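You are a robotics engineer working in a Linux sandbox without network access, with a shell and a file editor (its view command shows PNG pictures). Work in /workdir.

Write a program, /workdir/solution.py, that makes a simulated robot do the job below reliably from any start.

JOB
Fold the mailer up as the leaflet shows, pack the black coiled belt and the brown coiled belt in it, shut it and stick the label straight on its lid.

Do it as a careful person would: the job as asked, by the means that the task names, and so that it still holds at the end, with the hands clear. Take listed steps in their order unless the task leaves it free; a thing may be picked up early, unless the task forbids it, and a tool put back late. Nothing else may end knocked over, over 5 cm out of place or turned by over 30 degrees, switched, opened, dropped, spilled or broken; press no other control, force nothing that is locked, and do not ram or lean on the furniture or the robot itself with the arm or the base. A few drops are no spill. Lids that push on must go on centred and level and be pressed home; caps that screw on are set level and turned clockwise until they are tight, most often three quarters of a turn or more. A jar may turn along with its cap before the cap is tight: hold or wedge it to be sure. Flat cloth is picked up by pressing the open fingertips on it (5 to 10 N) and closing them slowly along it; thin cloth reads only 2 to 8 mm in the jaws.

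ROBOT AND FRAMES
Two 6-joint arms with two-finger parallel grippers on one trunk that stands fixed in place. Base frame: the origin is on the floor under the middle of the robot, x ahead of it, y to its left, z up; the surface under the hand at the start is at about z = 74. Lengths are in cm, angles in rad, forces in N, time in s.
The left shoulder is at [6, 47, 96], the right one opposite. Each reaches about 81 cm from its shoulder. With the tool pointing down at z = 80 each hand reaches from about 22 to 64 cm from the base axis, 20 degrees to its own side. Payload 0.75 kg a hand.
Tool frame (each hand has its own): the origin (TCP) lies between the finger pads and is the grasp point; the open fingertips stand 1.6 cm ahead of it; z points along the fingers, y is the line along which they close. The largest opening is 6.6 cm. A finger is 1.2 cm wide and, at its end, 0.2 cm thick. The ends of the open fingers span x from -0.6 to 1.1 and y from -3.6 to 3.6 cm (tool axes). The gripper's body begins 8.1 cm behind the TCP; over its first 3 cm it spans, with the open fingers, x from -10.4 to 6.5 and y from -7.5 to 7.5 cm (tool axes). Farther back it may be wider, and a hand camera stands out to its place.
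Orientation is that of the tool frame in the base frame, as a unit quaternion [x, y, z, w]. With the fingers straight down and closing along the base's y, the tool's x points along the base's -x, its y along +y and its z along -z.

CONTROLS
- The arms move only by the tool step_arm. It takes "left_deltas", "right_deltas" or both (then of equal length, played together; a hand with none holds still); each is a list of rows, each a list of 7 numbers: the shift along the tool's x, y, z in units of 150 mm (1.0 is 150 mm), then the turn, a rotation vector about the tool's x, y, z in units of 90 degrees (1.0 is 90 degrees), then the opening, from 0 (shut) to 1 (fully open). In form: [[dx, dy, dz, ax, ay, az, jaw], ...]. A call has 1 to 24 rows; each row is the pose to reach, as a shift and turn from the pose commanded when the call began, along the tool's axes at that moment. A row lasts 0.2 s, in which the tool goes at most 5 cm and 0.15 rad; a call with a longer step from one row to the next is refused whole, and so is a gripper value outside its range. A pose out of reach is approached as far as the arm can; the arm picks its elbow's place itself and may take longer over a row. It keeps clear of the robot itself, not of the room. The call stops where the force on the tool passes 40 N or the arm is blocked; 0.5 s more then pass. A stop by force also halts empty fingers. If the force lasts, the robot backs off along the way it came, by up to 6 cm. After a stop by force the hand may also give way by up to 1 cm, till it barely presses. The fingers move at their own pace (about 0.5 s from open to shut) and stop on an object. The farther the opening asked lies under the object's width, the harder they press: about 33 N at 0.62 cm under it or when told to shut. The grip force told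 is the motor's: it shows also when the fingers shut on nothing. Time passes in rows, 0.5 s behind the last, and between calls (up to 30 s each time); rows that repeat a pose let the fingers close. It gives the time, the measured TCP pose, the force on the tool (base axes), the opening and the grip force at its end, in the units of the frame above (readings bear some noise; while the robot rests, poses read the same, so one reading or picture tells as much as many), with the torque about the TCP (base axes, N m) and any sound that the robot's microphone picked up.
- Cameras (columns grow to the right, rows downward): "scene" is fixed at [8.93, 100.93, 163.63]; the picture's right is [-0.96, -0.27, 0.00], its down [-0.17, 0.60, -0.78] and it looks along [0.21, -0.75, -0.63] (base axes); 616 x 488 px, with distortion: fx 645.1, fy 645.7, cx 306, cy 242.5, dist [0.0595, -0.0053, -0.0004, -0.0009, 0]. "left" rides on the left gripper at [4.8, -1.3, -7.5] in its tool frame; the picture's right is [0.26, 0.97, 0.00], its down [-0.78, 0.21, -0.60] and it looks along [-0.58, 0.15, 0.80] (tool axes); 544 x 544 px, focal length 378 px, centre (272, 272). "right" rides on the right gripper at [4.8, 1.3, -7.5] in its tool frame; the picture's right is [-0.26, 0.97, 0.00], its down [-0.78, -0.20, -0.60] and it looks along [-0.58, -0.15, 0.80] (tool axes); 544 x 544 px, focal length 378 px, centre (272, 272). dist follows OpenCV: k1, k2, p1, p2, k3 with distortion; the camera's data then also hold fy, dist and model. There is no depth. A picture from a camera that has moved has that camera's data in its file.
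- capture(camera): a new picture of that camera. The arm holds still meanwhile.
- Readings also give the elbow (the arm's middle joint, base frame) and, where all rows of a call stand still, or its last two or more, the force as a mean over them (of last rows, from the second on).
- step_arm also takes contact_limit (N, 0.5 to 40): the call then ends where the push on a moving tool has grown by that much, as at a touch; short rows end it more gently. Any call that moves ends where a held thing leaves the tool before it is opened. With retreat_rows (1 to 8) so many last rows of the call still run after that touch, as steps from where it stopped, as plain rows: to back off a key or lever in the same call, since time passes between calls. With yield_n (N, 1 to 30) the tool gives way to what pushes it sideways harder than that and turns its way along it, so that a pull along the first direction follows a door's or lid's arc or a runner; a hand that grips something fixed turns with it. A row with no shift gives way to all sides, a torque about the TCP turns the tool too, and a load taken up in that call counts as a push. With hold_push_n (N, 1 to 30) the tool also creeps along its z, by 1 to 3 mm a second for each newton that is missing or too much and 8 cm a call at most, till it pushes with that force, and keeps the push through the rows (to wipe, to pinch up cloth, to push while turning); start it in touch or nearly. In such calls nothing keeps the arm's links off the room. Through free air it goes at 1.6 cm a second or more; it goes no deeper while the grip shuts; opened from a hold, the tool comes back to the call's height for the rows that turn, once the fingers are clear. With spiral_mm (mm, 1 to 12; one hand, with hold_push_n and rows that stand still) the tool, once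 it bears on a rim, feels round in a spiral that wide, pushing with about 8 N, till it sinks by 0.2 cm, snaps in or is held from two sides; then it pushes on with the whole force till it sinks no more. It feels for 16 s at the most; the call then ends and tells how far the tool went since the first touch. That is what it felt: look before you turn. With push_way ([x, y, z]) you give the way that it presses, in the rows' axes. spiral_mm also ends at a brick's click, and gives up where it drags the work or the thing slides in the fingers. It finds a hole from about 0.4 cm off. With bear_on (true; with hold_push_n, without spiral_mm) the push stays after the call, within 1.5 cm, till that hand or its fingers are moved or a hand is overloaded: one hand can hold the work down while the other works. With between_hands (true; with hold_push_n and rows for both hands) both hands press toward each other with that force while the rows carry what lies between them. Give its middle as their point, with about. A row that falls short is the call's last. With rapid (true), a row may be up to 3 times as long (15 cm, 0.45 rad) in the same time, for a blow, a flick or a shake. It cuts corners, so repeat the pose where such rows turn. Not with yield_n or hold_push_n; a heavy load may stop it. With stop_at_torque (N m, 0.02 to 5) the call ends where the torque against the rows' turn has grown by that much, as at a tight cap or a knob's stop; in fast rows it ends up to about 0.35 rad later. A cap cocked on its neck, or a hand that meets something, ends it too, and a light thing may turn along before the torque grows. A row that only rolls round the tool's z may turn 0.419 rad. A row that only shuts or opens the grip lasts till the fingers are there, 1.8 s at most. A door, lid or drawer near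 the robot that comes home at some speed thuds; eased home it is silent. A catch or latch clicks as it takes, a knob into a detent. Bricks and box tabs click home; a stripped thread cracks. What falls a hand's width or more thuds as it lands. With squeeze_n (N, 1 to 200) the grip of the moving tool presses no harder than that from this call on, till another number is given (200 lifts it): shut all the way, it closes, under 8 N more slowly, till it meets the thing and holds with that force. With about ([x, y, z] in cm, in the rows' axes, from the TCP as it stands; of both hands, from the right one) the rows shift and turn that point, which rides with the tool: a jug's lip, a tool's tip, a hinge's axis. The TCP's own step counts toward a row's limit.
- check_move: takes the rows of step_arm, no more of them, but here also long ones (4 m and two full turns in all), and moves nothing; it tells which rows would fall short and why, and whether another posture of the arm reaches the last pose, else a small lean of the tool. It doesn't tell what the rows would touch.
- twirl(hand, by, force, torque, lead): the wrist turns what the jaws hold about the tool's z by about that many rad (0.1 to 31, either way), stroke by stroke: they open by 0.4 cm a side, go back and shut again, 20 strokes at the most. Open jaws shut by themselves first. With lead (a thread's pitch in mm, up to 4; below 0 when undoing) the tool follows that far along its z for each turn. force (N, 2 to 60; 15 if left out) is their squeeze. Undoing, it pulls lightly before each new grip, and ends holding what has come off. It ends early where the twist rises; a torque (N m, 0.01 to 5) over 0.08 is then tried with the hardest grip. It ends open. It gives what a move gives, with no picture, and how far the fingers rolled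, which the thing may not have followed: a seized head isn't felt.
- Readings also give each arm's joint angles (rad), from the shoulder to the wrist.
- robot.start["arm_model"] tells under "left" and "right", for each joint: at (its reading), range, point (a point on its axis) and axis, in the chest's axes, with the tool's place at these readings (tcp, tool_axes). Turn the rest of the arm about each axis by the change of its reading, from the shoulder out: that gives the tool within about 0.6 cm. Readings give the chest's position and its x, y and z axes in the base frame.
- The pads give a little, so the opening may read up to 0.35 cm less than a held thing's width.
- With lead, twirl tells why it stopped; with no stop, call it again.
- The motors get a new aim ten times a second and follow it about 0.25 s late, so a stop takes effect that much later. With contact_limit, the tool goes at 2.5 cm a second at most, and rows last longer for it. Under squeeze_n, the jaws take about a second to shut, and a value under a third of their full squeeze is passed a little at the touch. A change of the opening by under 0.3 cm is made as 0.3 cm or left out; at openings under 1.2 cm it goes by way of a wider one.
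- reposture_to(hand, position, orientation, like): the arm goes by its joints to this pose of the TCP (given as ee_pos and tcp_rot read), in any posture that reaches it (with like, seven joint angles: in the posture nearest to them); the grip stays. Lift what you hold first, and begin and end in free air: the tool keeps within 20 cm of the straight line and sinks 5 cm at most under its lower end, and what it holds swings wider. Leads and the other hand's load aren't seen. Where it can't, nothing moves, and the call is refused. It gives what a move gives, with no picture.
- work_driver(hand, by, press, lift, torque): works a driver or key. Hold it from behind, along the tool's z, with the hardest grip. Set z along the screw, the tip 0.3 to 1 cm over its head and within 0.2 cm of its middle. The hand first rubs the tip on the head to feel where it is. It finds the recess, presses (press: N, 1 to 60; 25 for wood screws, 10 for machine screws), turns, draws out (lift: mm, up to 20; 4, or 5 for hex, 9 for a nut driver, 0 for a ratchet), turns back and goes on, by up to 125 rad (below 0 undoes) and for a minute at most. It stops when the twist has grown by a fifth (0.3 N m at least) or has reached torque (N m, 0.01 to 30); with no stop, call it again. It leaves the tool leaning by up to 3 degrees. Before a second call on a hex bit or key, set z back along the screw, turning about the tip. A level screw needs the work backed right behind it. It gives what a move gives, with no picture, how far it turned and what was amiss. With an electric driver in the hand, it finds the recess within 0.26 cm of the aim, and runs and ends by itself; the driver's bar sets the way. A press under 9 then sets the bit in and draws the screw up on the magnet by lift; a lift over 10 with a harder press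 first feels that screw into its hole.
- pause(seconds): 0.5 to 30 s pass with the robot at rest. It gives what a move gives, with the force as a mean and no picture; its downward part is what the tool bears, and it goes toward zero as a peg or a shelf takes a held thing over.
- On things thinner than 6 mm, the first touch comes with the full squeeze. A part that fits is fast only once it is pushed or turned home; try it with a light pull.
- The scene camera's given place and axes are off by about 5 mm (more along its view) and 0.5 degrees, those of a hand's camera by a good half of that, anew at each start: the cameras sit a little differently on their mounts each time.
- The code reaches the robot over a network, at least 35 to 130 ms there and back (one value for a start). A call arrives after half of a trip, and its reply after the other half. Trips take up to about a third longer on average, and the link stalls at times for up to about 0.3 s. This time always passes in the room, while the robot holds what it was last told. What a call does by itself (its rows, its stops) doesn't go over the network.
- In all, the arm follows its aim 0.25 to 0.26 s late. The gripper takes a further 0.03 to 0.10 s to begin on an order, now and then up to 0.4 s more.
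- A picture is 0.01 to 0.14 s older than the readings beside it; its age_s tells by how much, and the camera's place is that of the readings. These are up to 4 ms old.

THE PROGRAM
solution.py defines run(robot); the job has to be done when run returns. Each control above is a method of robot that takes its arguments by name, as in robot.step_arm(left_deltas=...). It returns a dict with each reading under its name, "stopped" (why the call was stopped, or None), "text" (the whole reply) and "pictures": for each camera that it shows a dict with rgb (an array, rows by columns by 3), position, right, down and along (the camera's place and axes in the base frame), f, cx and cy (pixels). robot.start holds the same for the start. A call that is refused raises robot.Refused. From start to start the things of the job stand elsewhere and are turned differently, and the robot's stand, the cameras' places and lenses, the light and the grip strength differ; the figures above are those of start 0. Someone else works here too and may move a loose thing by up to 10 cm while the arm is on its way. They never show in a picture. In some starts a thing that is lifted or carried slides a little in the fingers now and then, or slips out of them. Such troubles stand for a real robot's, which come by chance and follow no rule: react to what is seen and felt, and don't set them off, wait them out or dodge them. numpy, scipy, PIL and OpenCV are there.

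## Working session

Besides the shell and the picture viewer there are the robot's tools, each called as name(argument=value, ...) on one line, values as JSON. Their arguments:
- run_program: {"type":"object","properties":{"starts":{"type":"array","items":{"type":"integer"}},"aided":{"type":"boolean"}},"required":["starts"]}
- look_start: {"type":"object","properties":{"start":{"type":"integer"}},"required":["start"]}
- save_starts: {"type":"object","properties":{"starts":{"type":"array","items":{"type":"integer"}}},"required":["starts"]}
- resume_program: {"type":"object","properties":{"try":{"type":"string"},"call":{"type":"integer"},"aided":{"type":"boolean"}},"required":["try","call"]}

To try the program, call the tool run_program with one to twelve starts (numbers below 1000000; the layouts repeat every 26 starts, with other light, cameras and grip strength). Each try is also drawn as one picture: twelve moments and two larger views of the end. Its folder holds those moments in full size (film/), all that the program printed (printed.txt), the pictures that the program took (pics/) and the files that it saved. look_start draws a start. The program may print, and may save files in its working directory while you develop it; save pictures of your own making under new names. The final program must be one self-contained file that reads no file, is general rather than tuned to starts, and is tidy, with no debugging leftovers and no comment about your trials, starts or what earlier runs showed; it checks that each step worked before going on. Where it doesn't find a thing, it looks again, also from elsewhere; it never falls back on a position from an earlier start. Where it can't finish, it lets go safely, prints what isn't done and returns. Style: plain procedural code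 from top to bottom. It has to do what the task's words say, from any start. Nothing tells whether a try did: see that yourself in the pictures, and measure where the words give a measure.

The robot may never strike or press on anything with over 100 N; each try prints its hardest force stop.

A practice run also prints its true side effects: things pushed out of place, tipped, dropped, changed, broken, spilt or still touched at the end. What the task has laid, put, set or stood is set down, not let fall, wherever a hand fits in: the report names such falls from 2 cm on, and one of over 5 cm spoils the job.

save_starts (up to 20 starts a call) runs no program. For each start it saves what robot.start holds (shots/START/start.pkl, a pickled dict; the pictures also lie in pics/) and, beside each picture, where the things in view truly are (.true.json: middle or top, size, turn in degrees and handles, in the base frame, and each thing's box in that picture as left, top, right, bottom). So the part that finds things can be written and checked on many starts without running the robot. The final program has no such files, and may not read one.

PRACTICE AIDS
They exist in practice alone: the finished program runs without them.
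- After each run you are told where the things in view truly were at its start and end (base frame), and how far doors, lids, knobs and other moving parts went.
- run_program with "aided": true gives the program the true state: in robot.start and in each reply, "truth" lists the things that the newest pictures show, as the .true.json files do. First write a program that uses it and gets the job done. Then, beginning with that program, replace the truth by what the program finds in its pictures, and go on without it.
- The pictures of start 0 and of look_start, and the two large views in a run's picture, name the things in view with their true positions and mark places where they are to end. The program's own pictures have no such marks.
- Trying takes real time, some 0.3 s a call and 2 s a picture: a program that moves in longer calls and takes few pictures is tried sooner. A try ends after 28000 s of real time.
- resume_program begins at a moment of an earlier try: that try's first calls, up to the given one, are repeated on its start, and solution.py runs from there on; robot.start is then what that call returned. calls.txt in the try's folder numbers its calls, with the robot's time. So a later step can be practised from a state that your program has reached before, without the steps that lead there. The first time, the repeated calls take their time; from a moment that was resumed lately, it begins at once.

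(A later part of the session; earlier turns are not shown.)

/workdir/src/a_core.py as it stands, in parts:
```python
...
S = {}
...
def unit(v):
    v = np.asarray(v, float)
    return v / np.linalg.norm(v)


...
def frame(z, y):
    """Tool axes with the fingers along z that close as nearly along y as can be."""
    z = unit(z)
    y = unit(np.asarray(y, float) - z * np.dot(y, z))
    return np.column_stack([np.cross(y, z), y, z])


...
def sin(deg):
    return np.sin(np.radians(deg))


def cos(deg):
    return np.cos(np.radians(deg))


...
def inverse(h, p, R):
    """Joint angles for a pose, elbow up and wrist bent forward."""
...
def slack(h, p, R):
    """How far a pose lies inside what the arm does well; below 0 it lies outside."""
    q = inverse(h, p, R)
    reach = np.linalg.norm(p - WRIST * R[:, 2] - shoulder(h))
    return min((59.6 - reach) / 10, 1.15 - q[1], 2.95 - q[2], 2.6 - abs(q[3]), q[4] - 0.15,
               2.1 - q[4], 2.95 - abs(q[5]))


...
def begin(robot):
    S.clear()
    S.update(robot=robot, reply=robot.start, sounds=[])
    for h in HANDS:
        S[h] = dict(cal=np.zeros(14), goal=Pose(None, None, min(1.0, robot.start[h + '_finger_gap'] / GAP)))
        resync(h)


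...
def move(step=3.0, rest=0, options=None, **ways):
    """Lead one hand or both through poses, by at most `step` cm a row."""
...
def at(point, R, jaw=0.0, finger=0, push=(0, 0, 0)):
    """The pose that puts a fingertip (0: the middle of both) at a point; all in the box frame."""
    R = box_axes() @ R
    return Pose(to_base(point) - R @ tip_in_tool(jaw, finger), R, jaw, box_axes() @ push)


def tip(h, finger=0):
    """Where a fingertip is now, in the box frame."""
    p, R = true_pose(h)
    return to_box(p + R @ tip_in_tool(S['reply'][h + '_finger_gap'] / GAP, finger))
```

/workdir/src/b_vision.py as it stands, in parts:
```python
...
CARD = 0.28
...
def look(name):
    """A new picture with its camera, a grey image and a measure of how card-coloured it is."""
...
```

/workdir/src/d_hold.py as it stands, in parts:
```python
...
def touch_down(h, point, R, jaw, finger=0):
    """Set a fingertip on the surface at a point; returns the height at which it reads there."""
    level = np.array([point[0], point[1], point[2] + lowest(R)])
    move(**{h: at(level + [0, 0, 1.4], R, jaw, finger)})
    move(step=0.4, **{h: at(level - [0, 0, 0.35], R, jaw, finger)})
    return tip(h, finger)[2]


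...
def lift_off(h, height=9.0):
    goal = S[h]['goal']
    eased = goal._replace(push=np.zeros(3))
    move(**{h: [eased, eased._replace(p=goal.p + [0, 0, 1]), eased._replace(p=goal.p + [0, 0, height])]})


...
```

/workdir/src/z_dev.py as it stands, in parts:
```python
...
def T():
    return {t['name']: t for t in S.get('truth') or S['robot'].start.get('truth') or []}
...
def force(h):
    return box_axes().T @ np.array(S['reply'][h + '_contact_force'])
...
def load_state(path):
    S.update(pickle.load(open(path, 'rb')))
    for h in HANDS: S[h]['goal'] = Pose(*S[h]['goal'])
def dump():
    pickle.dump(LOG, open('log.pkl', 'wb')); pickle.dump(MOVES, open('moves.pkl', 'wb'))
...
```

```bash
cd /workdir && cat src/b_vision.py src/c_setup.py build.sh
```

```text
# ---------------------------------------------------------------- cameras

CARD = 0.28
MOUNT = np.array([4.82, -1.28, -7.48]), turn([-0.5436, -0.4184, 1.264])
FINGER_OUTLINES = (np.array([(100, 171.5), (149, 165), (154.8, 166.5), (152.5, 200), (128, 245)]),
                   np.array([(440, 254), (393.5, 225.5), (391, 225.3), (376.5, 253), (385, 303)]))
HALF_OUTLINE = np.array([
    (-9.97, 0), (-10.1, 0.52), (-10.5, 0.92), (-11.0, 1.05), (-11.0, 8.48), (-10.78, 8.5), (-10.63, 10.7),
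    (-9.25, 13.05), (-5.9, 13.05), (-5.5, 12.7), (-5.25, 12.7), (-5.25, 14.6), (-4.85, 14.6), (-4.55, 20.8),
    (-0.9, 20.8), (-0.75, 21.15), (0.75, 21.15), (0.9, 20.8), (4.55, 20.8), (4.85, 14.6), (5.25, 14.6),
    (5.25, 12.7), (5.5, 12.7), (5.9, 13.05), (9.25, 13.05), (10.63, 10.7), (10.78, 8.5), (11.25, 7.75),
    (11.65, 9.2), (12.25, 10.1), (13.0, 10.9), (14.1, 11.75), (15.4, 12.55), (18.4, 12.55), (20.05, 7.75),
    (20.85, 7.75), (20.85, 7.2), (24.2, 7.2), (25.0, 7.0), (25.6, 6.55), (26.0, 5.9), (26.1, 5.3), (26.1, 0)])
OUTLINE = np.vstack([HALF_OUTLINE, (HALF_OUTLINE * [1, -1])[-2:0:-1]])


def mount(h, cal):
    """Place and axes of a hand's camera in its tool frame."""
    c, R = MOUNT
    if h == 'right':
        c, R = c * [1, -1, 1], np.diag([1, -1, 1]) @ R @ np.diag([-1, 1, 1])
    return c + cal[6:9], turn(cal[9:12]) @ R


def place_camera(view, cal):
    """Set a hand picture's camera from its joint readings and a calibration."""
    p, R = forward(view['name'], view['q'] + joint_error(cal, view['q']))
    c, axes = mount(view['name'], cal)
    view['place'], view['axes'] = p + R @ c, R @ axes


def look(name):
    """A new picture with its camera, a grey image and a measure of how card-coloured it is."""
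    reply = S['robot'].capture(camera=name)
    pic = reply['pictures'][name]
    rgb = cv2.GaussianBlur(pic['rgb'].astype(np.float32), (0, 0), 0.8)
    view = dict(name=name, rgb=rgb, grey=rgb.mean(2), warm=rgb[..., 0] - rgb[..., 2],
                f=np.array([pic['f'], pic.get('fy', pic['f'])]), centre=np.array([pic['cx'], pic['cy']]) - 0.5,
                dist=pic.get('dist'), place=np.array(pic['position']),
                axes=np.column_stack([pic['right'], pic['down'], pic['along']]))
    if name in HANDS:
        view['q'] = read_joints(name)
        view['jaw'] = S['reply'][name + '_finger_gap'] / GAP
        place_camera(view, S[name]['cal'])
    keep(view, reply)
    return view


def project(view, points):
    Q = (points - view['place']) @ view['axes']
    xy = Q[..., :2] / np.maximum(Q[..., 2:], 1e-3)
    if view['dist'] is not None:
        k1, k2, p1, p2, k3 = view['dist']
        xy = np.clip(xy, -1.5, 1.5)
        x, y = xy[..., 0], xy[..., 1]
        r2 = x * x + y * y
        g = 1 + r2 * (k1 + r2 * (k2 + r2 * k3))
        xy = np.stack([x * g + 2 * p1 * x * y + p2 * (r2 + 2 * x * x),
                       y * g + p1 * (r2 + 2 * y * y) + 2 * p2 * x * y], -1)
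    return view['centre'] + view['f'] * xy


def sample(image, uv, order=1):
    return map_coordinates(image, [uv[..., 1], uv[..., 0]], order=order, mode='constant')


def placed(points, box):
    return points @ rot(2, box[2]).T + [box[0], box[1], TABLE]


def along_outline(polygon, step, shortest):
    """Points along a clockwise polygon with their outward normals."""
    points, normals = [], []
    for a, b in zip(polygon, np.roll(polygon, -1, 0)):
        length = np.linalg.norm(b - a)
        if length >= shortest:
            d = (b - a) / length
            n = max(1, int((length - 0.3) / step))
            for t in (np.arange(n) + 0.5) / n:
                points.append([*(a + d * (0.15 + t * (length - 0.3))), CARD])
                normals.append([-d[1], d[0], 0])
    return np.array(points), np.array(normals)


RIM, RIM_OUT = along_outline(OUTLINE, 0.35, 0.9)


def find_edges(view, points, outward, reach):
    """Near each model point, where the card's colour ends: usable ones, pixels, pixel normals."""
    u = project(view, points)
    t = project(view, points + 0.05 * np.cross([0, 0, 1], outward)) - u
    n = np.column_stack([t[:, 1], -t[:, 0]]) / (np.linalg.norm(t, axis=1, keepdims=True) + 1e-9)
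    n *= np.sign(((project(view, points + 0.05 * outward) - u) * n).sum(1))[:, None]
    s = np.arange(-reach - 1.5, reach + 1.6, 0.5)
    profile = sample(view['warm'], u[:, None] + s[None, :, None] * n[:, None])
    drop, s = profile[:, :-6] - profile[:, 6:], s[3:-3]
    k = np.clip((drop * (1 - 0.3 * (s / reach) ** 2)).argmax(1), 1, len(s) - 2)
    a, b, c = (drop[np.arange(len(k)), k + d] for d in (-1, 0, 1))
    edge = u + (s[k] + 0.25 * np.clip((a - c) / np.minimum(a - 2 * b + c, -1e-6), -1, 1))[:, None] * n
    inside = sample(view['grey'], edge - 4 * n)
    good = ((b > 0.09 * inside) & (inside > 25) & (sample(view['grey'], edge + 9 * n) > 0.5 * inside)
            & ((points - view['place']) @ view['axes'][:, 2] > 3))
    return good, edge, n


def match_blank(view, box):
    """Match the flat blank's outline in one picture whose camera may be some degrees off."""
    view = dict(view)
    points, outward = placed(RIM, box), RIM_OUT @ rot(2, box[2]).T
    share = view['warm'] / (view['grey'] + 20)
    card = (share > 0.17).astype(np.float32)
    bare = ((share < 0.12) & (view['grey'] > 50)).astype(np.float32)
    axes, best = view['axes'], (-1, None)
    for a in np.radians(np.arange(-8, 8.1)):
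        for b in np.radians(np.arange(-8, 8.1)):
            view['axes'] = axes @ turn([a, b, 0])
            score = (sample(card, project(view, points - 0.6 * outward), 0)
                     * sample(bare, project(view, points + 0.6 * outward), 0)).sum()
            best = max(best, (score, view['axes']), key=lambda x: x[0])
    view['axes'] = best[1]
    for reach in (30, 22, 15, 10, 6, 4, 3):
        good, edge, n = find_edges(view, points, outward, reach)
        if good.sum() < 30:
            return None
        axes, place = view['axes'], view['place']

        def misfit(v):
            view['axes'], view['place'] = axes @ turn(v[:3]), place + v[3:]
            return np.r_[((project(view, points[good]) - edge[good]) * n[good]).sum(1), v[3:] * reach / 12]
        left = misfit(least_squares(misfit, np.zeros(6), loss='cauchy', f_scale=reach / 5).x)[:-3]
    close = np.flatnonzero(good)[abs(left) < 1.5]
    if len(close) < 50 or len(close) < 0.7 * good.sum():
        return None
    return RIM[close], edge[close], n[close]


def find_fingertips(h, views):
    """The pixels of the two open fingertips, from pictures with different backgrounds."""
    grey = np.minimum(np.mean([v['grey'] for v in views], 0), 110)
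    if h == 'right':
        grey = grey[:, ::-1]
    found = []
    for sign, outline in zip((1, -1), FINGER_OUTLINES):
        points, normals = [], []
        for a, b in zip(outline[:-1], outline[1:]):
            length = np.linalg.norm(b - a)
            if length > 10:
                d = (b - a) / length
                points += [a + d * t for t in np.linspace(3, length - 3, 12)]
                normals += [sign * np.array([d[1], -d[0]])] * 12
        shift = np.zeros(2)
        for span in (np.arange(-40, 41.0), np.arange(-1, 1.01, 0.1)):
            shifts = shift + np.stack(np.meshgrid(span, span), -1).reshape(-1, 2)
            uv, n = shifts[:, None] + np.array(points), 1.2 * np.array(normals)
            contrast = (sample(grey, uv + n) - sample(grey, uv - n)).reshape(len(shifts), 3, -1).mean(2)
            shift = shifts[np.sqrt(np.maximum(contrast, 0)).sum(1).argmax()]
        found.append(outline[2:4].mean(0) + shift)
    if h == 'right':
        found = [[grey.shape[1] - 1 - u, v] for u, v in found[::-1]]
    return np.array(found)


def fit_arms(views):
    """Joint offsets and camera mounts of both arms, and the blank's place, from its outline."""
    tips = {h: find_fingertips(h, [v for v in views if v['name'] == h]) for h in HANDS}
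    views = [v for v in views if v['match'] is not None]
    spread = np.r_[[0.03] * 6, [0.3] * 3, [0.006] * 3, [0.008] * 2]
    scale = np.r_[spread, spread, 2, 2, 0.1]
    start = np.r_[np.zeros(28), S['box']]
    start[[13, 27]] = 0.01

    def misfit(v):
        cal = {'left': v[:14], 'right': v[14:28]}
        parts = [(v - start) / scale]
        for view in views:
            place_camera(view, cal[view['name']])
            points, edge, n = view['match']
            parts.append(((project(view, placed(points, v[28:])) - edge) * n).sum(1) / 3)
        for h in HANDS:
            place, axes = mount(h, cal[h])
            ends = np.array([[TIP_X, -3.28, TIP_Z], [TIP_X, 3.28, TIP_Z]])
            parts.append((project({**views[0], 'place': place, 'axes': axes}, ends) - tips[h]).ravel() / 0.7)
        return np.concatenate(parts)
    fit = least_squares(misfit, start, x_scale=scale, loss='soft_l1')
    S['left']['cal'], S['right']['cal'], S['box'] = fit.x[:14], fit.x[14:28], fit.x[28:]
    return 3 * np.median(abs(misfit(fit.x)[31:]))


# ---------------------------------------------------------------- getting ready

def park_pose(h):
    return Pose(np.array([27.0, 36.0 * SIDE[h], 101.0]), DOWN, 1.0)


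def viewing_pose(h, target, distance, lean, roll):
    """A pose whose camera looks at a point, the fingers leaning by (x, y) and rolled."""
    R = frame([lean[0], lean[1], -1], [-sin(roll), cos(roll), 0])
    return Pose(target - R @ (np.array([4.8, 0, -7.5]) + distance * unit([-0.42, 0, 0.9])), R, 1.0)


def calibration_poses(h):
    """Some well spread poses from which the hand sees much of the blank's outline."""
    rng = np.random.default_rng(0)
    poses = []
    while len(poses) < 250:
        target = to_base([rng.uniform(-3, 16), rng.uniform(-11, 11), 0])
        pose = viewing_pose(h, target, rng.uniform(20, 32), rng.uniform(-0.7, 0.7, 2), rng.uniform(-100, 100))
        p, R = pose[:2]
        if (slack(h, p, R) > 0.15 and abs(inverse(h, p, R)[3]) < 1.3 and 86 < p[2] < 98 and 27 < p[0] < 50
                and (p - 20 * R[:, 2])[0] > 26):
            poses.append(pose)
    joints = np.array([inverse(h, pose.p, pose.R) for pose in poses]) * [2, 2, 1.5, 1, 1, 0.6]
    chosen = [int(np.argmin(np.linalg.norm(joints - joints.mean(0), axis=1)))]
    while len(chosen) < 7:
        chosen.append(int(np.argmax(np.linalg.norm(joints[:, None] - joints[chosen], axis=2).min(1))))
    return [poses[i] for i in sorted(chosen, key=lambda i: joints[i, 5])]


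def calibrate():
    views = []
    for h in HANDS:
        for pose in calibration_poses(h):
            move(step=4, **{h: pose})
            views.append(look(h))
            views[-1]['match'] = match_blank(views[-1], S['box'])
        move(step=4, **{h: park_pose(h)})
    misfit = fit_arms(views)
    print('calibrated', misfit, [0 if v['match'] is None else len(v['match'][0]) for v in views], S['box'])
    for h in HANDS:
        S[h]['goal'] = Pose(*forward(h, S[h]['q'] + joint_error(S[h]['cal'], S[h]['q'])), 1.0)
        print(h, np.degrees(S[h]['cal'][:6]), S[h]['cal'][6:9], np.degrees(S[h]['cal'][9:]))


#!/bin/bash
cd /workdir; cat src/[a-y]_*.py src/z_dev.py $1 > solution.py; python3 -c "import ast;ast.parse(open('/workdir/solution.py').read())"
```

```bash
cd /workdir && cat dev/e1.py | head -80; cat runs/009_start20/printed.txt | cut -c1-220 | head -80; ls runs/009_start20 runs/009_start20/pics | head -60
```

```text
def run(robot):
    begin(robot)
    S['box']=true_box()+[0.5,-0.5,0.02]
    move(step=4,left=park_pose('left'),right=park_pose('right'))
    calibrate()
    save_state('cal')
    print(true_box())
    # touch tests on the bare table
    for h,pt,R in [('left',[0,24,0],frame([0,-1,-1],[0,1,-1])),('left',[16,17,0],frame([0.3,-0.3,-1],[0,1,0])),('right',[-2,-23,0],frame([0,0.3,-1],[0,1,0])),('right',[0,-3,CARD],frame([0.2,0.5,-1],[0,1,0]))]:
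        pt=np.array(pt,float)
        move(**{h:[at(pt+[0,0,12],R),at(pt+[0,0,1.5],R)]}); print(h,'arrive',tip(h)-pt); settle(h); print('   settled',tip(h)-pt,S[h]['shift'])
        for z in [0.6,0.3,0.1,0,-0.1,-0.3,-0.6,-0.9]:
            move(step=0.4,**{h:at(pt+[0,0,z],R)}); print('   ',z,tip(h)-pt,force(h))
        move(**{h:at(pt+[0,0,12],R)}); print('   up',tip(h)-pt)
        move(**{h:park_pose(h)})
    dump()
NEWKEY left joints allow a turn about the tool's z of : [2.269, -3.665]
NEWKEY right joints allow a turn about the tool's z of : [2.618, -3.491]
[-7.2, 6.2, 13.6] [-6.4, -7.6, 17.6]
[ 2.85 21.21  0.21] [1.4, 8.6, -4.9]
[ 3.03 21.02  1.42] [0.9, 8.8, -3.0]
[ 3.04 20.65  2.47] [1.3, 7.4, -2.1]
[ 3.03 20.19  3.3 ] [-0.7, 10.3, 1.1]
lifted t=14 ([34.5, 2.0, 74.1], -86.0, 0) liw=20 lwt=14
released t=16 ([34.5, 2.0, 74.1], -86.0, 0) liw=3 lwt=-2
under t=21 ([34.5, 2.1, 74.1], -86.0, 0) liw=3 lwt=-2
under t=22 ([34.5, 2.1, 74.1], -86.0, 0) liw=3 lwt=-2
NEWKEY left_mean force : [-0.17, 0.68, -3.88]
NEWKEY right_mean force : [-4.1, -6.45, 15.56]
at 45 t=26 ([34.5, 2.1, 74.1], -86.0, 0) liw=3 lwt=-2
[ 1.8  12.64  2.65] [0.4, 0.8, -4.0]
   released t=27 ([34.5, 2.1, 74.1], -86.0, 0) liw=3 lwt=-2
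at 70 t=32 ([34.5, 2.1, 74.1], -86.0, 0) liw=3 lwt=-2
[ 1.75 11.12  3.48] [-0.6, 0.6, -4.2]
   released t=33 ([34.5, 2.1, 74.1], -86.0, 0) liw=3 lwt=-2
at 90 t=40 ([34.6, 2.1, 74.1], -86.0, 0) liw=3 lwt=-2
[1.89 9.25 4.33] [-2.3, 1.6, -0.7]
   released t=41 ([34.6, 2.1, 74.1], -86.0, 0) liw=3 lwt=-2
at 110 t=49 ([34.6, 2.1, 74.1], -86.0, 0) liw=3 lwt=-2
[2.18 7.76 4.4 ] [-3.3, 3.2, 2.1]
   released t=50 ([34.6, 2.1, 74.1], -86.0, 0) liw=3 lwt=-2
at 130 t=58 ([34.6, 2.1, 74.1], -86.0, 0) liw=3 lwt=-2
[2.08 6.41 3.56] [-3.3, 4.4, 3.4]
   released t=60 ([34.6, 2.2, 74.1], -86.0, 0) liw=3 lwt=-2
 t=81 ([34.6, 2.2, 74.1], -86.0, 0) liw=3 lwt=-2
runs/009_start20:
calls.txt
film
film.png
log.pkl
pics
printed.txt
solution.py

runs/009_start20/pics:
000_left.json
000_left.png
000_right.json
000_right.png
000_scene.json
000_scene.png
011_scene.json
011_scene.png
013_scene.json
013_scene.png
018_left.json
018_left.png
023_scene.json
023_scene.png
025_scene.json
025_scene.png
031_scene.json
031_scene.png
033_scene.json
033_scene.png
042_scene.json
042_scene.png
044_scene.json
044_scene.png
054_scene.json
054_scene.png
056_scene.json
056_scene.png
067_scene.json
067_scene.png
069_scene.json
069_scene.png
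```

View /workdir/start0/pics/000_scene.png

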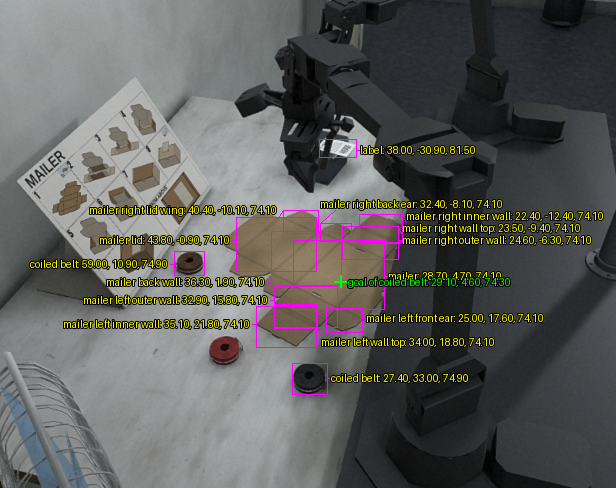

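```bash
cd /workdir && tail -60 runs/009_start20/solution.py; echo ------; tail -45 runs/007_start20/solution.py; cat runs/007_start20/printed.txt | cut -c1-200
```

```text
    p,R = read(h); p0,R0 = S['cmd'][h]; r = S['last']
    print(h, 't',r['time_s'],'cmd',p0,'read-cmd',p-p0,'rot',np.degrees(Rot.from_matrix(R@R0.T).as_rotvec()),'F',r[h+'_contact_force'],'gap',r[h+'_finger_gap'],'q',r[h+'_joint angles'])
SH = {'left': np.array([6,47,96.]), 'right': np.array([6,-47,96.])}
L1, L2, L3, OFF = 30.594, 30.0, 19.97, 0.1974
def ik(h, p, R):
    w = np.asarray(p,float) - L3*R[:,2] - SH[h]
    psi = np.arctan2(w[1], w[0]); r = np.hypot(w[0], w[1]); d = np.linalg.norm(w)
    dd = min(d, L1+L2-1e-3)
    q1 = np.arctan2(r, w[2]) - np.arccos((L1*L1+dd*dd-L2*L2)/(2*L1*dd)) - OFF
    q3 = np.pi - np.arccos((L1*L1+L2*L2-dd*dd)/(2*L1*L2)) + OFF
    a = q1+q3
    f = np.array([np.sin(a)*np.cos(psi), np.sin(a)*np.sin(psi), np.cos(a)])
    n = np.array([-np.sin(psi), np.cos(psi), 0]); b = np.cross(n, f)
    z = R[:,2]
    q5 = np.arccos(np.clip(f@z,-1,1)); q4 = np.arctan2(z@n, z@b)
    n2 = unit(np.cross(f, z)+1e-9*n)
    q6 = np.arctan2(np.cross(n2, R[:,1])@z, n2@R[:,1])
    return np.array([psi, q1, q3, q4, q5, q6]), d
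def truth(name=None):
    T = {t['name']: t for t in S['last'].get('truth', [])} if isinstance(S['last'].get('truth'), list) else {t['name']: t for t in S['last']['truth']['things']}
    return T if name is None else T.get(name)
def angles(tag=''):
    T = truth()
    m = T.get('mailer')
    sh = lambda n: ''.join(w[0] for w in n.split()[1:]) if n != 'mailer lid' else 'lid'
    print(tag, 't=%.0f' % S['last']['time_s'], (m['centre'], m['yaw'], m['tilt']) if m else None, ' '.join('%s=%.0f' % (sh(n), t['now']) for n, t in sorted(T.items()) if 'now' in t and abs(t['now']) > 0.9))
def set_frame_truth():
    m = truth('mailer'); a = np.radians(m['yaw']+90)
    S['O'] = np.array([*m['centre'][:2], 74.0]); S['M'] = Rot.from_euler('z', a).as_matrix()
def W(p): return S['O'] + S['M']@np.asarray(p, float)
def pose(tip, z, y, jaw, side=0):
    R = S['M']@frame(z, y)
    return W(tip) - R@np.array([0, side*(jaw*3.3+0.1), 1.6]), R, jaw
def tipread(h, side=0):
    p,R = read(h)
    return S['M'].T@(p + R@np.array([0, side*(S['last'][h+'_finger_gap']/2+0.1), 1.6]) - S['O'])
def run(robot):
    init(robot)
    set_frame_truth()
    c,s = np.cos(np.radians(45)), np.sin(np.radians(45))
    zr=[0.2,0.5,-1]; yr=[0,1,0]
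    zl=[0,-c,-s]; yl=[0,s,-c]
    L=lambda y,z,**k: move({'left':pose([2.,y,z],zl,yl,1,1)},**k)
    move({'right':pose([0,-5,6],zr,yr,0),'left':pose([2.,24,8],zl,yl,1,1)})
    move({'right':pose([0,-5,1],zr,yr,0),'left':pose([2.,23,1],zl,yl,1,1)},step=1.5)
    r=move({'right':pose([0,-5,-1],zr,yr,0),'left':pose([2.,23,-0.5],zl,yl,1,1)},step=0.3); print(r['left_contact_force'],r['right_contact_force'])
    L(20.0,-0.4,step=0.5)
    for a in [10,20,30,40]:
        t=np.radians(a); r=L(15.2+4.7*np.cos(t),5.6*np.sin(t),step=0.5); print(tipread('left',1),r['left_contact_force'])
    snap('scene'); angles('lifted')
    L(22,3.6); snap('scene'); angles('released')
    L(22,0,step=0.5); L(16,0.0,step=1); angles('under'); L(14,0.3,step=1); angles('under'); snap('left')
    for top in [45,70,90,110,130]:
        for a in range(15,top+1,15):
            t=np.radians(a); r=L(8.82+4.5*np.cos(t)+0.3*np.sin(t),4.5*np.sin(t),hold=0)
        t=np.radians(top); r=L(8.82+4.5*np.cos(t)+0.3*np.sin(t),4.5*np.sin(t),hold=2)
        snap('scene'); angles('at %d'%top); print(tipread('left',1),r['left_contact_force'])
        L(14,1.0); snap('scene'); angles('   released')
    S['last']=robot.pause(seconds=20); angles()
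    dump()
------
    q6 = np.arctan2(np.cross(n2, R[:,1])@z, n2@R[:,1])
    return np.array([psi, q1, q3, q4, q5, q6]), d
def truth(name=None):
    T = {t['name']: t for t in S['last'].get('truth', [])} if isinstance(S['last'].get('truth'), list) else {t['name']: t for t in S['last']['truth']['things']}
    return T if name is None else T.get(name)
def angles(tag=''):
    T = truth()
    m = T.get('mailer')
    sh = lambda n: ''.join(w[0] for w in n.split()[1:]) if n != 'mailer lid' else 'lid'
    print(tag, 't=%.0f' % S['last']['time_s'], (m['centre'], m['yaw'], m['tilt']) if m else None, ' '.join('%s=%.0f' % (sh(n), t['now']) for n, t in sorted(T.items()) if 'now' in t and abs(t['now']) > 0.9))
def set_frame_truth():
    m = truth('mailer'); a = np.radians(m['yaw']+90)
    S['O'] = np.array([*m['centre'][:2], 74.0]); S['M'] = Rot.from_euler('z', a).as_matrix()
def W(p): return S['O'] + S['M']@np.asarray(p, float)
def pose(tip, z, y, jaw, side=0):
    R = S['M']@frame(z, y)
    return W(tip) - R@np.array([0, side*(jaw*3.3+0.1), 1.6]), R, jaw
def tipread(h, side=0):
    p,R = read(h)
    return S['M'].T@(p + R@np.array([0, side*(S['last'][h+'_finger_gap']/2+0.1), 1.6]) - S['O'])
def run(robot):
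    init(robot)
    set_frame_truth()
    c,s = np.cos(np.radians(45)), np.sin(np.radians(45))
    zr=[0.2,0.35,-1]; yr=[0,1,0]
    zl=[0,-c,-s]; yl=[0,s,-c]
    move({'right':pose([0,-2,6],zr,yr,0),'left':pose([2.5,24,8],zl,yl,1,1)}); show('left'); show('right')
    snap('left'); snap('right'); snap('scene')
    for z in [2,1,0.5,0,-0.5,-1]:
        r=move({'right':pose([0,-2,z],zr,yr,0),'left':pose([2.5,24,z],zl,yl,1,1)},hold=2)
        print(z,'R',tipread('right'),r['right_contact_force'],'L',tipread('left',1),r['left_contact_force'])
    snap('left'); snap('right'); snap('scene')
    for y in [23,22,21,20.5,20]:
        r=move({'left':pose([2.5,y,-0.4],zl,yl,1,1)},hold=2)
        print(y,'L',tipread('left',1),r['left_contact_force']); angles()
    snap('left')
    for a in [5,10,15,20,30,45,60,75,90]:
        t=np.radians(a)
        r=move({'left':pose([2.5,8.82+(11.0 if a<20 else 10)*np.cos(t),11*np.sin(t)],zl,yl,1,1)},hold=2,step=1)
        snap('scene'); 
        print(a,'L',tipread('left',1),r['left_contact_force']); angles()
    snap('left')
    move({'left':pose([2.5,20,14],zl,yl,1,1)},hold=2,step=1); snap('scene'); angles()
    S['last']=robot.pause(seconds=10); angles()
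    dump()
NEWKEY left joints allow a turn about the tool's z of : [2.269, -3.665]
NEWKEY right joints allow a turn about the tool's z of : [2.269, -3.84]
left t 3.0 cmd [33.91 24.46 85.54] read-cmd [ 0.33 -0.27  0.4 ] rot [-0.08 -0.68 -0.14] F [0.2, -0.7, 1.8] gap 6.59 q [0.318, 0.166, 0.0, 2.365, 1.323, 0.726, -0.684]
right t 3.0 cmd [33.77 -0.94 81.48] read-cmd [-0.15  0.26  0.75] rot [ 0.54 -0.25 -0.06] F [0.5, 2.1, 3.6] gap 0.0 q [1.012, 0.588, 0.0, 1.583, 0.103, 0.583, 0.799]
NEWKEY left_mean force : [-0.75, 0.52, 1.77]
NEWKEY right_mean force : [0.25, 0.67, 2.38]
2 R [-0.03 -1.69  2.74] [0.3, -0.1, 2.8] L [ 2.82 23.6   2.49] [-2.2, 0.2, 2.8]
1 R [-0.08 -1.77  1.62] [-1.0, -2.0, 2.6] L [ 2.64 23.73  1.32] [-2.3, 0.8, 2.6]
0.5 R [-0.11 -1.75  1.08] [-0.8, -1.3, 3.2] L [ 2.69 23.77  0.88] [-2.5, 0.8, 2.2]
0 R [-0.13 -1.75  0.61] [0.0, -1.0, 1.7] L [ 2.71 23.81  0.41] [-1.6, 1.1, 2.0]
-0.5 R [ 0.01 -1.63  0.54] [-4.1, -5.7, 10.4] L [ 2.66 23.83  0.01] [-3.9, 3.2, 6.1]
-1 R [ 0.16 -1.46  0.52] [-5.6, -7.3, 16.8] L [ 2.69 23.81 -0.03] [-10.9, 11.7, 26.4]
23 L [ 2.81 23.63 -0.01] [-5.4, 10.4, 11.5]
 t=13 ([34.0, 2.0, 74.1], -84.0, 0) 
22 L [ 3.03 22.51 -0.  ] [-2.8, 6.2, 6.9]
 t=14 ([34.0, 2.0, 74.1], -84.0, 0) 
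21 L [ 2.7  21.25 -0.01] [-4.1, 3.4, 3.4]
 t=15 ([34.0, 2.0, 74.1], -84.0, 0) 
20.5 L [ 3.15 21.22 -0.04] [-3.7, 8.2, 6.3]
 t=16 ([34.0, 2.0, 74.1], -84.0, 0) 
20 L [ 3.51 21.08 -0.04] [-3.4, 11.1, 8.0]
 t=18 ([34.1, 1.9, 74.1], -85.0, 0) 
5 L [ 3.21 21.12  0.15] [1.8, 9.2, -5.3]
 t=19 ([34.1, 1.9, 74.1], -85.0, 0) 
10 L [ 3.37 20.92  1.28] [2.7, 8.5, -4.2]
 t=21 ([34.2, 1.8, 74.1], -86.0, 0) liw=6 lwt=6
15 L [ 3.36 20.55  2.37] [1.6, 7.5, -2.5]
 t=22 ([34.2, 1.8, 74.1], -86.0, 0) liw=12 lwt=11
20 L [ 3.46 19.84  3.43] [-3.8, 14.3, 4.0]
 t=24 ([34.2, 1.8, 74.1], -86.0, 0) liw=23 lwt=12
30 L [ 2.2  17.48  4.92] [-0.1, 0.6, -4.4]
 t=25 ([34.2, 1.8, 74.1], -86.0, 0) liw=13 lwt=-1
45 L [ 2.17 16.09  7.04] [0.4, -0.3, -3.9]
 t=27 ([34.2, 1.8, 74.1], -86.0, 0) liw=13 lwt=-1
60 L [ 2.17 14.1   8.8 ] [0.9, -0.5, -3.8]
 t=29 ([34.2, 1.8, 74.1], -86.0, 0) liw=13 lwt=-1
75 L [ 2.28 11.56 10.31] [-1.4, 2.2, -0.5]
 t=31 ([34.2, 1.8, 74.1], -86.0, 0) liw=13 lwt=-1
90 L [ 2.47  9.09 11.12] [-2.5, 3.8, 0.0]
 t=32 ([34.2, 1.8, 74.1], -86.0, 0) lwt=-1
 t=36 ([34.3, 1.8, 74.1], -86.0, 0) 
 t=47 ([34.3, 1.8, 74.1], -86.0, 0) 
```

```bash
cd /workdir && for r in 020 021 022 023; do echo == $r; cut -c1-160 runs/${r}_start20/printed.txt | head -50; done; python3 -c "
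import json
d=json.load(open('shots/20/pics/000_scene.true.json')) if __import__('os').path.exists('shots/20/pics/000_scene.true.json') else None
print(json.dumps(d)[:3500])"; ls shots/20 shots/20/pics
```

```text
== 020
  !! SLACK None left -0.02 [29.18  6.09 75.77] [-1.08  0.56  1.99  0.43  0.13 -0.04]
lean touch [-11.82   3.62   0.37] [-4.06  9.79 12.9 ]
  !! SLACK None left -0.02 [29.43  6.11 75.89] [-1.07  0.56  1.98  0.4   0.13 -0.  ]
   in [-10.73   3.4    0.63] [-1.12 -0.23 -0.7 ] [ 2.83 -5.27  0.38]
  !! SLACK None left -0.01 [30.18  6.16 76.24] [-1.05  0.55  1.97  0.3   0.14  0.11]
   a 0 -0.0 -0.0 [-9.74  3.49  0.89] [-0.07 -1.   -3.2 ]
  !! SLACK None left -0.0 [30.19  6.16 76.54] [-1.05  0.54  1.97  0.29  0.15  0.13]
   a 3 -0.0 -0.0 [-9.61  3.47  1.09] [ 1.94 -2.53 -4.9 ]
   a 6 -0.0 -0.0 [-9.76  3.54  1.24] [ 1.95 -2.34 -4.3 ]
   a 10 0.0 0.0 [-9.66  3.52  1.58] [ 2.93 -5.61 -4.5 ]
  !! SLACK None left -0.01 [28.43  6.04 76.24] [-1.1   0.54  2.    0.47  0.14 -0.1 ]
released t=96 (-0.1 0.2 0.1 y0 t0) 
upright touch [-11.86   3.61   0.1 ] [-2.39  6.27 10.  ]
   in [-10.71   3.61   0.18] [-5.03  4.25 -2.6 ] [ 2.82 -5.37  0.38]
   a 0 0.7 0.8 [-10.72   3.61   0.21] [-4.24  1.09 -3.3 ]
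   a 3 1.1 1.2 [-10.72   3.58   0.26] [-2.72 -1.72 -5.7 ]
   a 6 3.0 3.0 [-10.7    3.58   0.44] [-3.51 -1.57 -5.4 ]
   a 10 0.6 0.6 [-9.45  3.94  1.13] [ 0.69  1.36 -3.6 ]
released t=108 (-0.0 0.2 0.1 y0 t0) 
STATE s1 at time 108.1
== 021
touch [-11.42   3.26   0.15] [-4.28  7.9  12.2 ]
   in [-10.84   3.     0.31] [-6.69  1.85 -1.1 ] [ 2.83 -5.25  0.39]
   a 3 0.0 [-8.67  3.65  0.88] [ 0.85 -0.76 -4.3 ]
   a 8 0.0 [-8.72  3.51  1.33] [ 1.8  -3.03 -4.4 ]
   a 15 0.0 [-8.8   3.66  1.62] [ 1.06 -2.18 -4.2 ]
released t=95 (-0.1 0.2 0.1 y0 t0) 
touch [-11.18   3.13   0.14] [-3.49  3.24 13.3 ]
   in [-10.72   3.08   0.19] [-9.13 -0.09 -1.8 ] [ 2.79 -5.37  0.37]
   a 3 1.3 [-10.69   3.12   0.34] [-7.96  0.83 -5.  ]
   a 8 1.0 [-8.18  3.86  1.33] [ 1.34 -4.   -3.7 ]
   a 15 1.0 [-8.21  4.01  1.74] [ 0.25 -2.22 -4.9 ]
released t=106 (-0.0 0.1 0.1 y0 t0) fw=1
== 022
8 10 touch [-11.59   3.18   0.08] [-1.81  2.93  9.8 ]
   in [-10.87   3.23   0.13] [-5.74  2.59 -0.3 ]
   a 0 7 0.5 tip -10.85 0.17 rel 5.70 0.04 [-7.05  6.99 -0.3 ]
   a 0 4 1.0 tip -10.67 0.52 rel 5.54 0.33 [-1.04  2.37 -0.8 ]
   a 0 2 1.0 tip -9.51 0.60 rel 4.38 0.42 [-0.53  1.14 -2.2 ]
released -0.0
20 16 touch [-11.46   3.19   0.14] [-4.01  8.99 12.3 ]
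   in [-10.71   3.38   0.16] [-6.88  6.57 -0.9 ]
   a 0 7 0.5 tip -10.70 0.19 rel 5.55 0.01 [-6.74  4.06 -1.8 ]
   a 0 4 0.8 tip -10.71 0.24 rel 5.56 0.02 [-7.28  6.5  -3.1 ]
   a 0 2 1.1 tip -10.70 0.30 rel 5.55 0.05 [-7.16  0.88 -3.4 ]
   a 0 0 1.3 tip -10.71 0.32 rel 5.57 0.05 [-6.58  3.55 -3.  ]
   a 1 0 1.5 tip -10.70 0.35 rel 5.56 0.06 [-6.37  2.23 -3.4 ]
   a 2 0 1.6 tip -10.69 0.38 rel 5.54 0.08 [-7.34  2.6  -3.6 ]
   a 3 0 0.9 tip -9.45 0.67 rel 4.33 0.44 [-0.43  1.03 -4.  ]
released 0.9
  !! t=108 None left hand out of reach, approached as far as the arm can : row 1 (row 1: the arm would meet the robot's body; short by 1.5 cm and 0.017 rad)
  !! t=109 None left hand out of reach, approached as far as the arm can : row 1 (row 1: the arm would meet the robot's body; short by 0.6 cm and 0.0 rad)
35 16 touch [-11.24   3.     4.6 ] [ 0.54 -0.94  2.2 ]
  !! t=110 None left hand out of reach, approached as far as the arm can : row 1 (row 1: the arm would meet the robot's body; short by 0.7 cm and 0.017 rad)
   in [-11.23   2.99   4.52] [ 0.72 -1.15  2.7 ]
   a 0 7 0.9 tip -9.85 3.87 rel 6.00 -0.82 [-1.13  5.59  0.7 ]
  !! t=113 None left hand out of reach, approached as far as the arm can : row 5 (row 5: the arm would meet the robot's body; short by 0.5 cm and 0.0 rad)
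released 0.9
STATE s1 at time 113.0
== 023
left front ear 20 12 z0 0.18 in 4.44 0.39 [-2.25  8.37  1.2 ]
   a 2 0.1 -0.0 tip 3.38 0.96 r 3.48 [ 1.4   0.01 -4.  ]
   released 0.1 -0.0
left inner wall 20 12 z0 0.28 in 5.75 0.33 [-3.45  6.85 -0.3 ]
   a 2 0.0 0.0 tip 5.68 0.40 r 5.68 [-3.01  7.42 -3.8 ]
   a 5 0.0 0.0 tip 5.67 0.55 r 5.69 [-1.26  5.1  -5.3 ]
   a 10 1.3 1.2 tip 4.65 1.53 r 4.86 [ 0.31  0.18 -4.6 ]
   released 1.3 1.2
front wall 20 14 z0 0.15 in 5.77 0.20 [-6.01  3.11 -1.  ]
   a 25 1.1 1.2 tip 3.74 2.44 r 4.39 [-0.69  0.25 -3.8 ]
   released 1.1 nan
STATE s1 at time 115.0
{"time_s": 0.0, "things": [{"name": "mailer", "centre": [33.8, 1.6, 74.1], "size": [17.6, 10.3, 0.3], "yaw": -84.0, "tilt": 0, "foot_top_z": [74.0, 74.3], "box": [226, 252, 308, 334]}, {"name": "coiled belt", "centre": [61.7, 25.5, 74.9], "size": [5.6, 5.2, 1.8], "yaw": -159.0, "tilt": 0, "foot_top_z": [74.0, 75.8], "box": [362, 180, 390, 201]}, {"name": "mailer inside", "top": [34.2, 1.7, 74.3], "size": [13.2, 7.6], "yaw": -84.0}, {"name": "coiled belt", "centre": [31.9, 36.9, 74.9], "size": [5.6, 5.2, 1.8], "yaw": 130.0, "tilt": 0, "foot_top_z": [74.0, 75.8], "box": [224, 168, 246, 188]}, {"name": "label", "centre": [37.5, -29.2, 81.5], "size": [6.0, 8.0, 0.0], "yaw": -101.0, "tilt": 0, "foot_top_z": [81.5, 81.6], "box": [294, 395, 358, 438]}, {"name": "mailer left inner wall", "centre": [32.0, 19.8, 74.1], "handles": [[31.8, 21.9, 74.1]], "moves": "turns", "axis": [1.0, 0.1, 0.0], "pivot": [32.3, 16.9, 74.1], "now": -0.0, "shut_open": [90.0, 0.0], "box": [218, 214, 270, 241]}, {"name": "mailer left wall top", "centre": [32.3, 16.6, 74.1], "moves": "turns", "axis": [1.0, 0.1, 0.0], "pivot": [32.3, 16.3, 74.1], "now": -0.0, "shut_open": [90.0, 0.0], "box": [222, 231, 271, 242]}, {"name":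 "mailer left back ear", "centre": [40.7, 13.1, 74.1], "handles": [[40.1, 14.7, 74.1]], "moves": "turns", "axis": [1.0, 0.1, 0.0], "pivot": [41.1, 10.9, 74.1], "now": 0.0, "shut_open": [90.0, 0.0], "box": [276, 234, 308, 253]}, {"name": "mailer left outer wall", "centre": [32.6, 13.4, 74.1], "moves": "turns", "axis": [1.0, 0.1, 0.0], "pivot": [32.9, 10.4, 74.1], "now": -0.0, "shut_open": [90.0, 0.0], "box": [220, 233, 279, 263]}, {"name": "coiled belt", "centre": [48.4, 30.8, 74.9], "size": [5.6, 5.2, 1.8], "yaw": -130.0, "tilt": 0, "foot_top_z": [74.0, 75.8], "box": [300, 173, 324, 195]}, {"name": "mailer left lid wing", "centre": [48.8, 13.0, 74.1], "handles": [[49.6, 15.1, 74.1]], "moves": "turns", "axis": [1.0, 0.1, 0.0], "pivot": [48.8, 10.8, 74.1], "now": 0.0, "shut_open": [90.0, 0.0], "box": [312, 226, 356, 250]}, {"name": "mailer right front ear", "centre": [26.9, -9.9, 74.1], "handles": [[27.5, -11.5, 74.1]], "moves": "turns", "axis": [-1.0, -0.1, 0.0], "pivot": [26.5, -7.6, 74.1], "now": -0.0, "shut_open": [90.0, 0.0], "box": [213, 333, 251, 362]}, {"name": "mailer left front ear", "centre": [24.8, 11.5, 74.1], "handles": [[25.0, 13.2, 74.1]], "moves": "turns", "axis": [1.0, 0.1, 0.0], "pivot": [24.8, 9.3, 74.1], "now": -0.0, "shut_open": [90.0, 0.0], "box": [196, 249, 226, 271]}, {"name": "mailer right outer wall", "centre": [35.0, -10.1, 74.1], "moves": "turns", "axis": [-1.0, -0.1, 0.0], "pivot": [34.7, -7.2, 74.1], "now": -0.0, "shut_open": [90.0, 0.0], "box": [248, 319, 319, 363]}, {"name": "mailer right wall top", "centre": [35.3, -13.4, 74.1], "moves": "turns", "axis": [-1.0, -0.1, 0.0], "pivot": [35.3, -13.0, 74.1], "now": -0.0, "shut_open": [90.0, 0.0], "box": [258, 346, 318, 364]}, {"name": "mailer front wall", "centre": [25.8, 0.8, 74.1], "moves": "turns",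 "axis": [-0.1, 1.0, 0.0], "pivot": [28.7, 1.1, 74.1], "now": 0.0, "shut_open": [90.0, 0.0], "box": [195, 264, 247, 342]}]}
shots/20:
pics
start.pkl

shots/20/pics:
000_left.json
000_left.png
000_left.true.json
000_right.json
000_right.png
000_right.true.json
000_scene.json
000_scene.png
000_scene.true.json
```

```bash
cd /workdir && cat > dev/e2.py <<'EOF'
def now(name):
    return T().get('mailer ' + name, {}).get('now', np.nan)
Z=np.array([0,0,1.])
def trial(name,h,u,foot,R0,pitch,F,jaw=1.0,step=0.4,top=14,down=8):
    u=np.array(u,float); foot=np.array(foot,float)
    R=frame(-u*sin(pitch)-Z*cos(pitch),u); fg=1
    P=lambda r,z,push=(0,0,0): at(foot+u*r+Z*z,R,jaw,fg,push)
    arc=lambda a,r,f=0,d=0: P(r*cos(a),z0+r*sin(a),-f*cos(a)*u-(f*sin(a)+d)*Z)
    g=S[h]['goal']
    move(**{h:[g._replace(p=g.p+[0,0,max(0,78+4-g.p[2])]),P(R0+.8,3)]})
    z0=touch_down(h,foot+u*(R0+.8),R,jaw,fg)
    if S.get('seen')!=name: look(h); S['seen']=name
    move(step=0.3,**{h:[P(R0-.1,z0,-F/2*u-down*Z),P(R0-.1,z0,-F*u-down*Z)]})
    t=tip(h,fg)-foot; s='%s p%d F%d j%.1f s%.1f z0 %.2f in %.2f %.2f f%.0f a%.1f'%(name,pitch,F,jaw,step,z0,t@u-R0,t[2]-z0,force(h)@u,now(name))
    move(step=step,**{h:arc(top,R0-.1,F)}); t=tip(h,fg)-foot
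    print(s,'-> a %.1f+%.1f r %.2f f%.0f'%(now(name),now('left wall top'),np.hypot(t@u,t[2]-0.14)-R0,force(h)@u),end=' ')
    move(step=1,**{h:[arc(top,R0),arc(top,R0+1.6),P(R0+1,3),P(R0-1,3),P(R0-1,z0+0.1)]}); move(**{h:P(R0-1,3)}); print('flat %.1f'%now(name))
def run(robot):
    begin(robot)
    load_state('/workdir/runs/019_start20/s0.pkl')
    move(right=S['right']['goal']._replace(push=np.array([0,0,-28.0])))
    for name,foot,R0 in [('left back ear',[7.5,8.48,0],4.57),('left inner wall',[2.2,15.1,0],5.7)]:
        for pitch in (45,30,55):
            for F in (4,8,14):
                trial(name,'left',[0,1,0],foot,R0,pitch,F)
    dump()
EOF
./build.sh dev/e2.py
```

```text
(no output)
```

resume_program(try="019_start20", call=47, aided=true)

```text
start 20: the program ran to its end; ended at 275 s after 129 calls; force stops 0; side effects: pk box is still touched; picture: runs/025_start20/film.png
truly, at the start (base frame, cm): mailer middle [33.8, 1.6, 74.1], turned -84.0 degrees; coiled belt middle [61.7, 25.5, 74.9], turned -159.0 degrees; mailer inside top [34.2, 1.7, 74.3], turned -84.0 degrees; coiled belt middle [31.9, 36.9, 74.9], turned 130.0 degrees; label middle [37.5, -29.2, 81.5], turned -101.0 degrees; mailer left inner wall middle [32.0, 19.8, 74.1], turned to -0.0 degrees (shut 90.0, open 0.0); mailer left wall top middle [32.3, 16.6, 74.1], turned to -0.0 degrees (shut 90.0, open 0.0); mailer left back ear middle [40.7, 13.1, 74.1], turned to 0.0 degrees (shut 90.0, open 0.0); mailer left outer wall middle [32.6, 13.4, 74.1], turned to -0.0 degrees (shut 90.0, open 0.0); coiled belt middle [48.4, 30.8, 74.9], turned -130.0 degrees; mailer left lid wing middle [48.8, 13.0, 74.1], turned to 0.0 degrees (shut 90.0, open 0.0); mailer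 right front ear middle [26.9, -9.9, 74.1], turned to -0.0 degrees (shut 90.0, open 0.0); mailer left front ear middle [24.8, 11.5, 74.1], turned to -0.0 degrees (shut 90.0, open 0.0); mailer right outer wall middle [35.0, -10.1, 74.1], turned to -0.0 degrees (shut 90.0, open 0.0); mailer right wall top middle [35.3, -13.4, 74.1], turned to -0.0 degrees (shut 90.0, open 0.0); mailer front wall middle [25.8, 0.8, 74.1], turned to 0.0 degrees (shut 90.0, open 0.0)
truly, at the end (base frame, cm): mailer middle [40.0, 2.7, 74.1], turned -86.0 degrees; coiled belt middle [61.7, 25.5, 74.9], turned -159.0 degrees; mailer inside top [40.4, 2.7, 74.3], turned -86.0 degrees; coiled belt middle [31.9, 36.9, 74.9], turned 130.0 degrees; label middle [37.5, -29.2, 81.5], turned -101.0 degrees; mailer right outer wall middle [40.8, -9.1, 74.2], turned to 0.0 degrees (shut 90.0, open 0.0); mailer left inner wall middle [38.8, 21.0, 74.2], turned to 0.0 degrees (shut 90.0, open 0.0); mailer right back ear middle [48.7, -7.5, 74.2], turned to 0.0 degrees (shut 90.0, open 0.0); mailer left wall top middle [39.0, 17.8, 74.2], turned to -0.1 degrees (shut 90.0, open 0.0); mailer back wall middle [48.1, 3.3, 74.2], turned to 0.0 degrees (shut 90.0, open 0.0); mailer right wall top middle [41.0, -12.3, 74.2], turned to -0.0 degrees (shut 90.0, open 0.0); mailer left outer wall middle [39.2, 14.5, 74.2], turned to 0.0 degrees (shut 90.0, open 0.0); mailer right front ear middle [32.8, -8.5, 74.2], turned to 0.0 degrees (shut 90.0, open 0.0); mailer left back ear middle [47.2, 14.0, 74.2], turned to 0.0 degrees (shut 90.0, open 0.0); coiled belt middle [48.4, 30.8, 74.9], turned -130.0 degrees; mailer right inner wall middle [41.2, -15.5, 74.2], turned to -0.0 degrees (shut 90.0, open 0.0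)
truly, parts that move: mailer left inner wall turns from 90 (shut) to 0 (open) degrees: -0 at the start, -0 to 5.3 on the way, 0 at the end; mailer left wall top turns from 90 (shut) to 0 (open) degrees: -0 at the start, -0.1 to 5.1 on the way, -0.1 at the end; mailer left back ear turns from 90 (shut) to 0 (open) degrees: 0 at the start, 0 to 0.9 on the way, 0 at the end; mailer left outer wall turns from 90 (shut) to 0 (open) degrees: -0 at the start, -0 to 2.1 on the way, 0 at the end; mailer left lid wing turns from 90 (shut) to 0 (open) degrees: 0 at the start, 0 to 0 on the way, 0 at the end; mailer right front ear turns from 90 (shut) to 0 (open) degrees: -0 at the start, -0 to -0 on the way, 0 at the end; mailer left front ear turns from 90 (shut) to 0 (open) degrees: -0 at the start, -0 to -0 on the way, -0 at the end; mailer right outer wall turns from 90 (shut) to 0 (open) degrees: -0 at the start, -0 to -0 on the way, 0 at the end
left back ear p45 F4 j1.0 s0.4 z0 0.49 in 0.38 -0.04 f8 a0.0 -> a 0.1+-0.0 r -0.45 f-1 flat 0.1
left back ear p45 F8 j1.0 s0.4 z0 0.48 in -0.03 -0.00 f5 a0.0 -> a 0.0+-0.0 r -0.64 f-1 flat -0.0
left back ear p45 F14 j1.0 s0.4 z0 0.47 in -0.11 0.05 f6 a0.2 -> a 0.1+-0.0 r -0.95 f-1 flat -0.0
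left back ear p30 F4 j1.0 s0.4 z0 0.37 in 0.44 0.01 f4 a0.0 -> a 0.9+-0.0 r -0.33 f-1 flat -0.0
left back ear p30 F8 j1.0 s0.4 z0 0.38 in -0.12 0.03 f5 a0.0 -> a 0.2+-0.0 r -0.54 f0 flat -0.0
left back ear p30 F14 j1.0 s0.4 z0 0.38 in -0.20 0.02 f4 a0.2 -> a 0.4+-0.0 r -1.11 f-0 flat -0.0
left back ear p55 F4 j1.0 s0.4 z0 0.54 in 0.65 0.02 f10 a-0.0 -> a 0.1+-0.0 r -0.36 f1 flat -0.0
left back ear p55 F8 j1.0 s0.4 z0 0.54 in 0.53 -0.01 f6 a-0.0 -> a 0.4+-0.0 r -0.57 f-1 flat -0.0
left back ear p55 F14 j1.0 s0.4 z0 0.54 in -0.28 0.01 f5 a0.2 -> a 0.0+-0.0 r -0.85 f-1 flat -0.0
left inner wall p45 F4 j1.0 s0.4 z0 0.43 in -0.12 -0.02 f4 a0.0 -> a 0.0+-0.0 r -0.37 f-0 flat 0.0
left inner wall p45 F8 j1.0 s0.4 z0 0.43 in -0.14 0.01 f2 a0.0 -> a 0.0+-0.0 r -0.59 f-1 flat 0.0
left inner wall p45 F14 j1.0 s0.4 z0 0.42 in -0.16 0.06 f7 a0.0 -> a 5.3+5.1 r -0.10 f7 flat 0.0
left inner wall p30 F4 j1.0 s0.4 z0 0.34 in 0.57 -0.01 f10 a0.0 -> a 0.0+-0.0 r -0.41 f1 flat 0.0
left inner wall p30 F8 j1.0 s0.4 z0 0.34 in -0.16 -0.01 f5 a0.0 -> a 0.0+-0.0 r -0.50 f0 flat 0.0
left inner wall p30 F14 j1.0 s0.4 z0 0.33 in -0.19 0.01 f4 a-0.0 -> a 0.2+0.3 r -0.97 f0 flat 0.1
left inner wall p55 F4 j1.0 s0.4 z0 0.49 in -0.17 0.02 f2 a0.1 -> a 0.1+-0.0 r -0.31 f-2 flat 0.0
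left inner wall p55 F8 j1.0 s0.4 z0 0.48 in -0.21 0.04 f4 a0.0 -> a 0.0+0.0 r -0.53 f-1 flat 0.0
left inner wall p55 F14 j1.0 s0.4 z0 0.47 in -0.18 0.07 f7 a0.0 -> a 4.0+4.2 r -0.05 f4 flat 0.0
```

```bash
cd /workdir && cat > dev/e5.py <<'EOF'
Z=np.array([0,0,1.])
def run(robot):
    begin(robot)
    load_state('/workdir/runs/019_start20/s0.pkl')
    lift_off('right',10)
    pt=np.array([-12.0,8.0,0])
    u=unit([-0.3,1,0]); v=unit([1,0.9,0])
    Rr=frame(v*sin(42)-Z*cos(42),np.cross(Z,v))
    pr=at(pt-v*6+Z*3.0,Rr,1.0)
    print(slack('right',*pr[:2]),inverse('right',*pr[:2]))
    pt=np.array([-3.0,0.0,CARD]); u=unit([-1,1,0]); v=unit([1,1,0])
    Rr=frame(v*sin(42)-Z*cos(42),np.cross(Z,v))
    move(right=at(pt-v*6.5+Z*1.0,Rr,1.0))
    for pitch in (10,45):
        R=frame(-u*sin(pitch)-Z*cos(pitch),u)
        move(left=at(pt+Z*8,R,1.0,1))
        move(left=at(pt+Z*1.5,R,1.0,1)); look('right'); print('air',tip('left',1)-pt,force('left'))
        z0=touch_down('left',pt,R,1.0,1); look('right'); print('touch',tip('left',1)-pt,force('left'))
        move(left=at([*pt[:2],z0],R,1.0,1,[0,0,-20])); look('right'); print('press',tip('left',1)-pt,force('left'))
        move(left=at([*pt[:2],z0],R,1.0,1,[0,0,-20]-12*u)); look('right'); print('side',tip('left',1)-pt,force('left'))
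        move(left=at(pt+Z*3,R,1.0,1))
    dump()
EOF
./build.sh dev/e5.py
```

```text
(no output)
```

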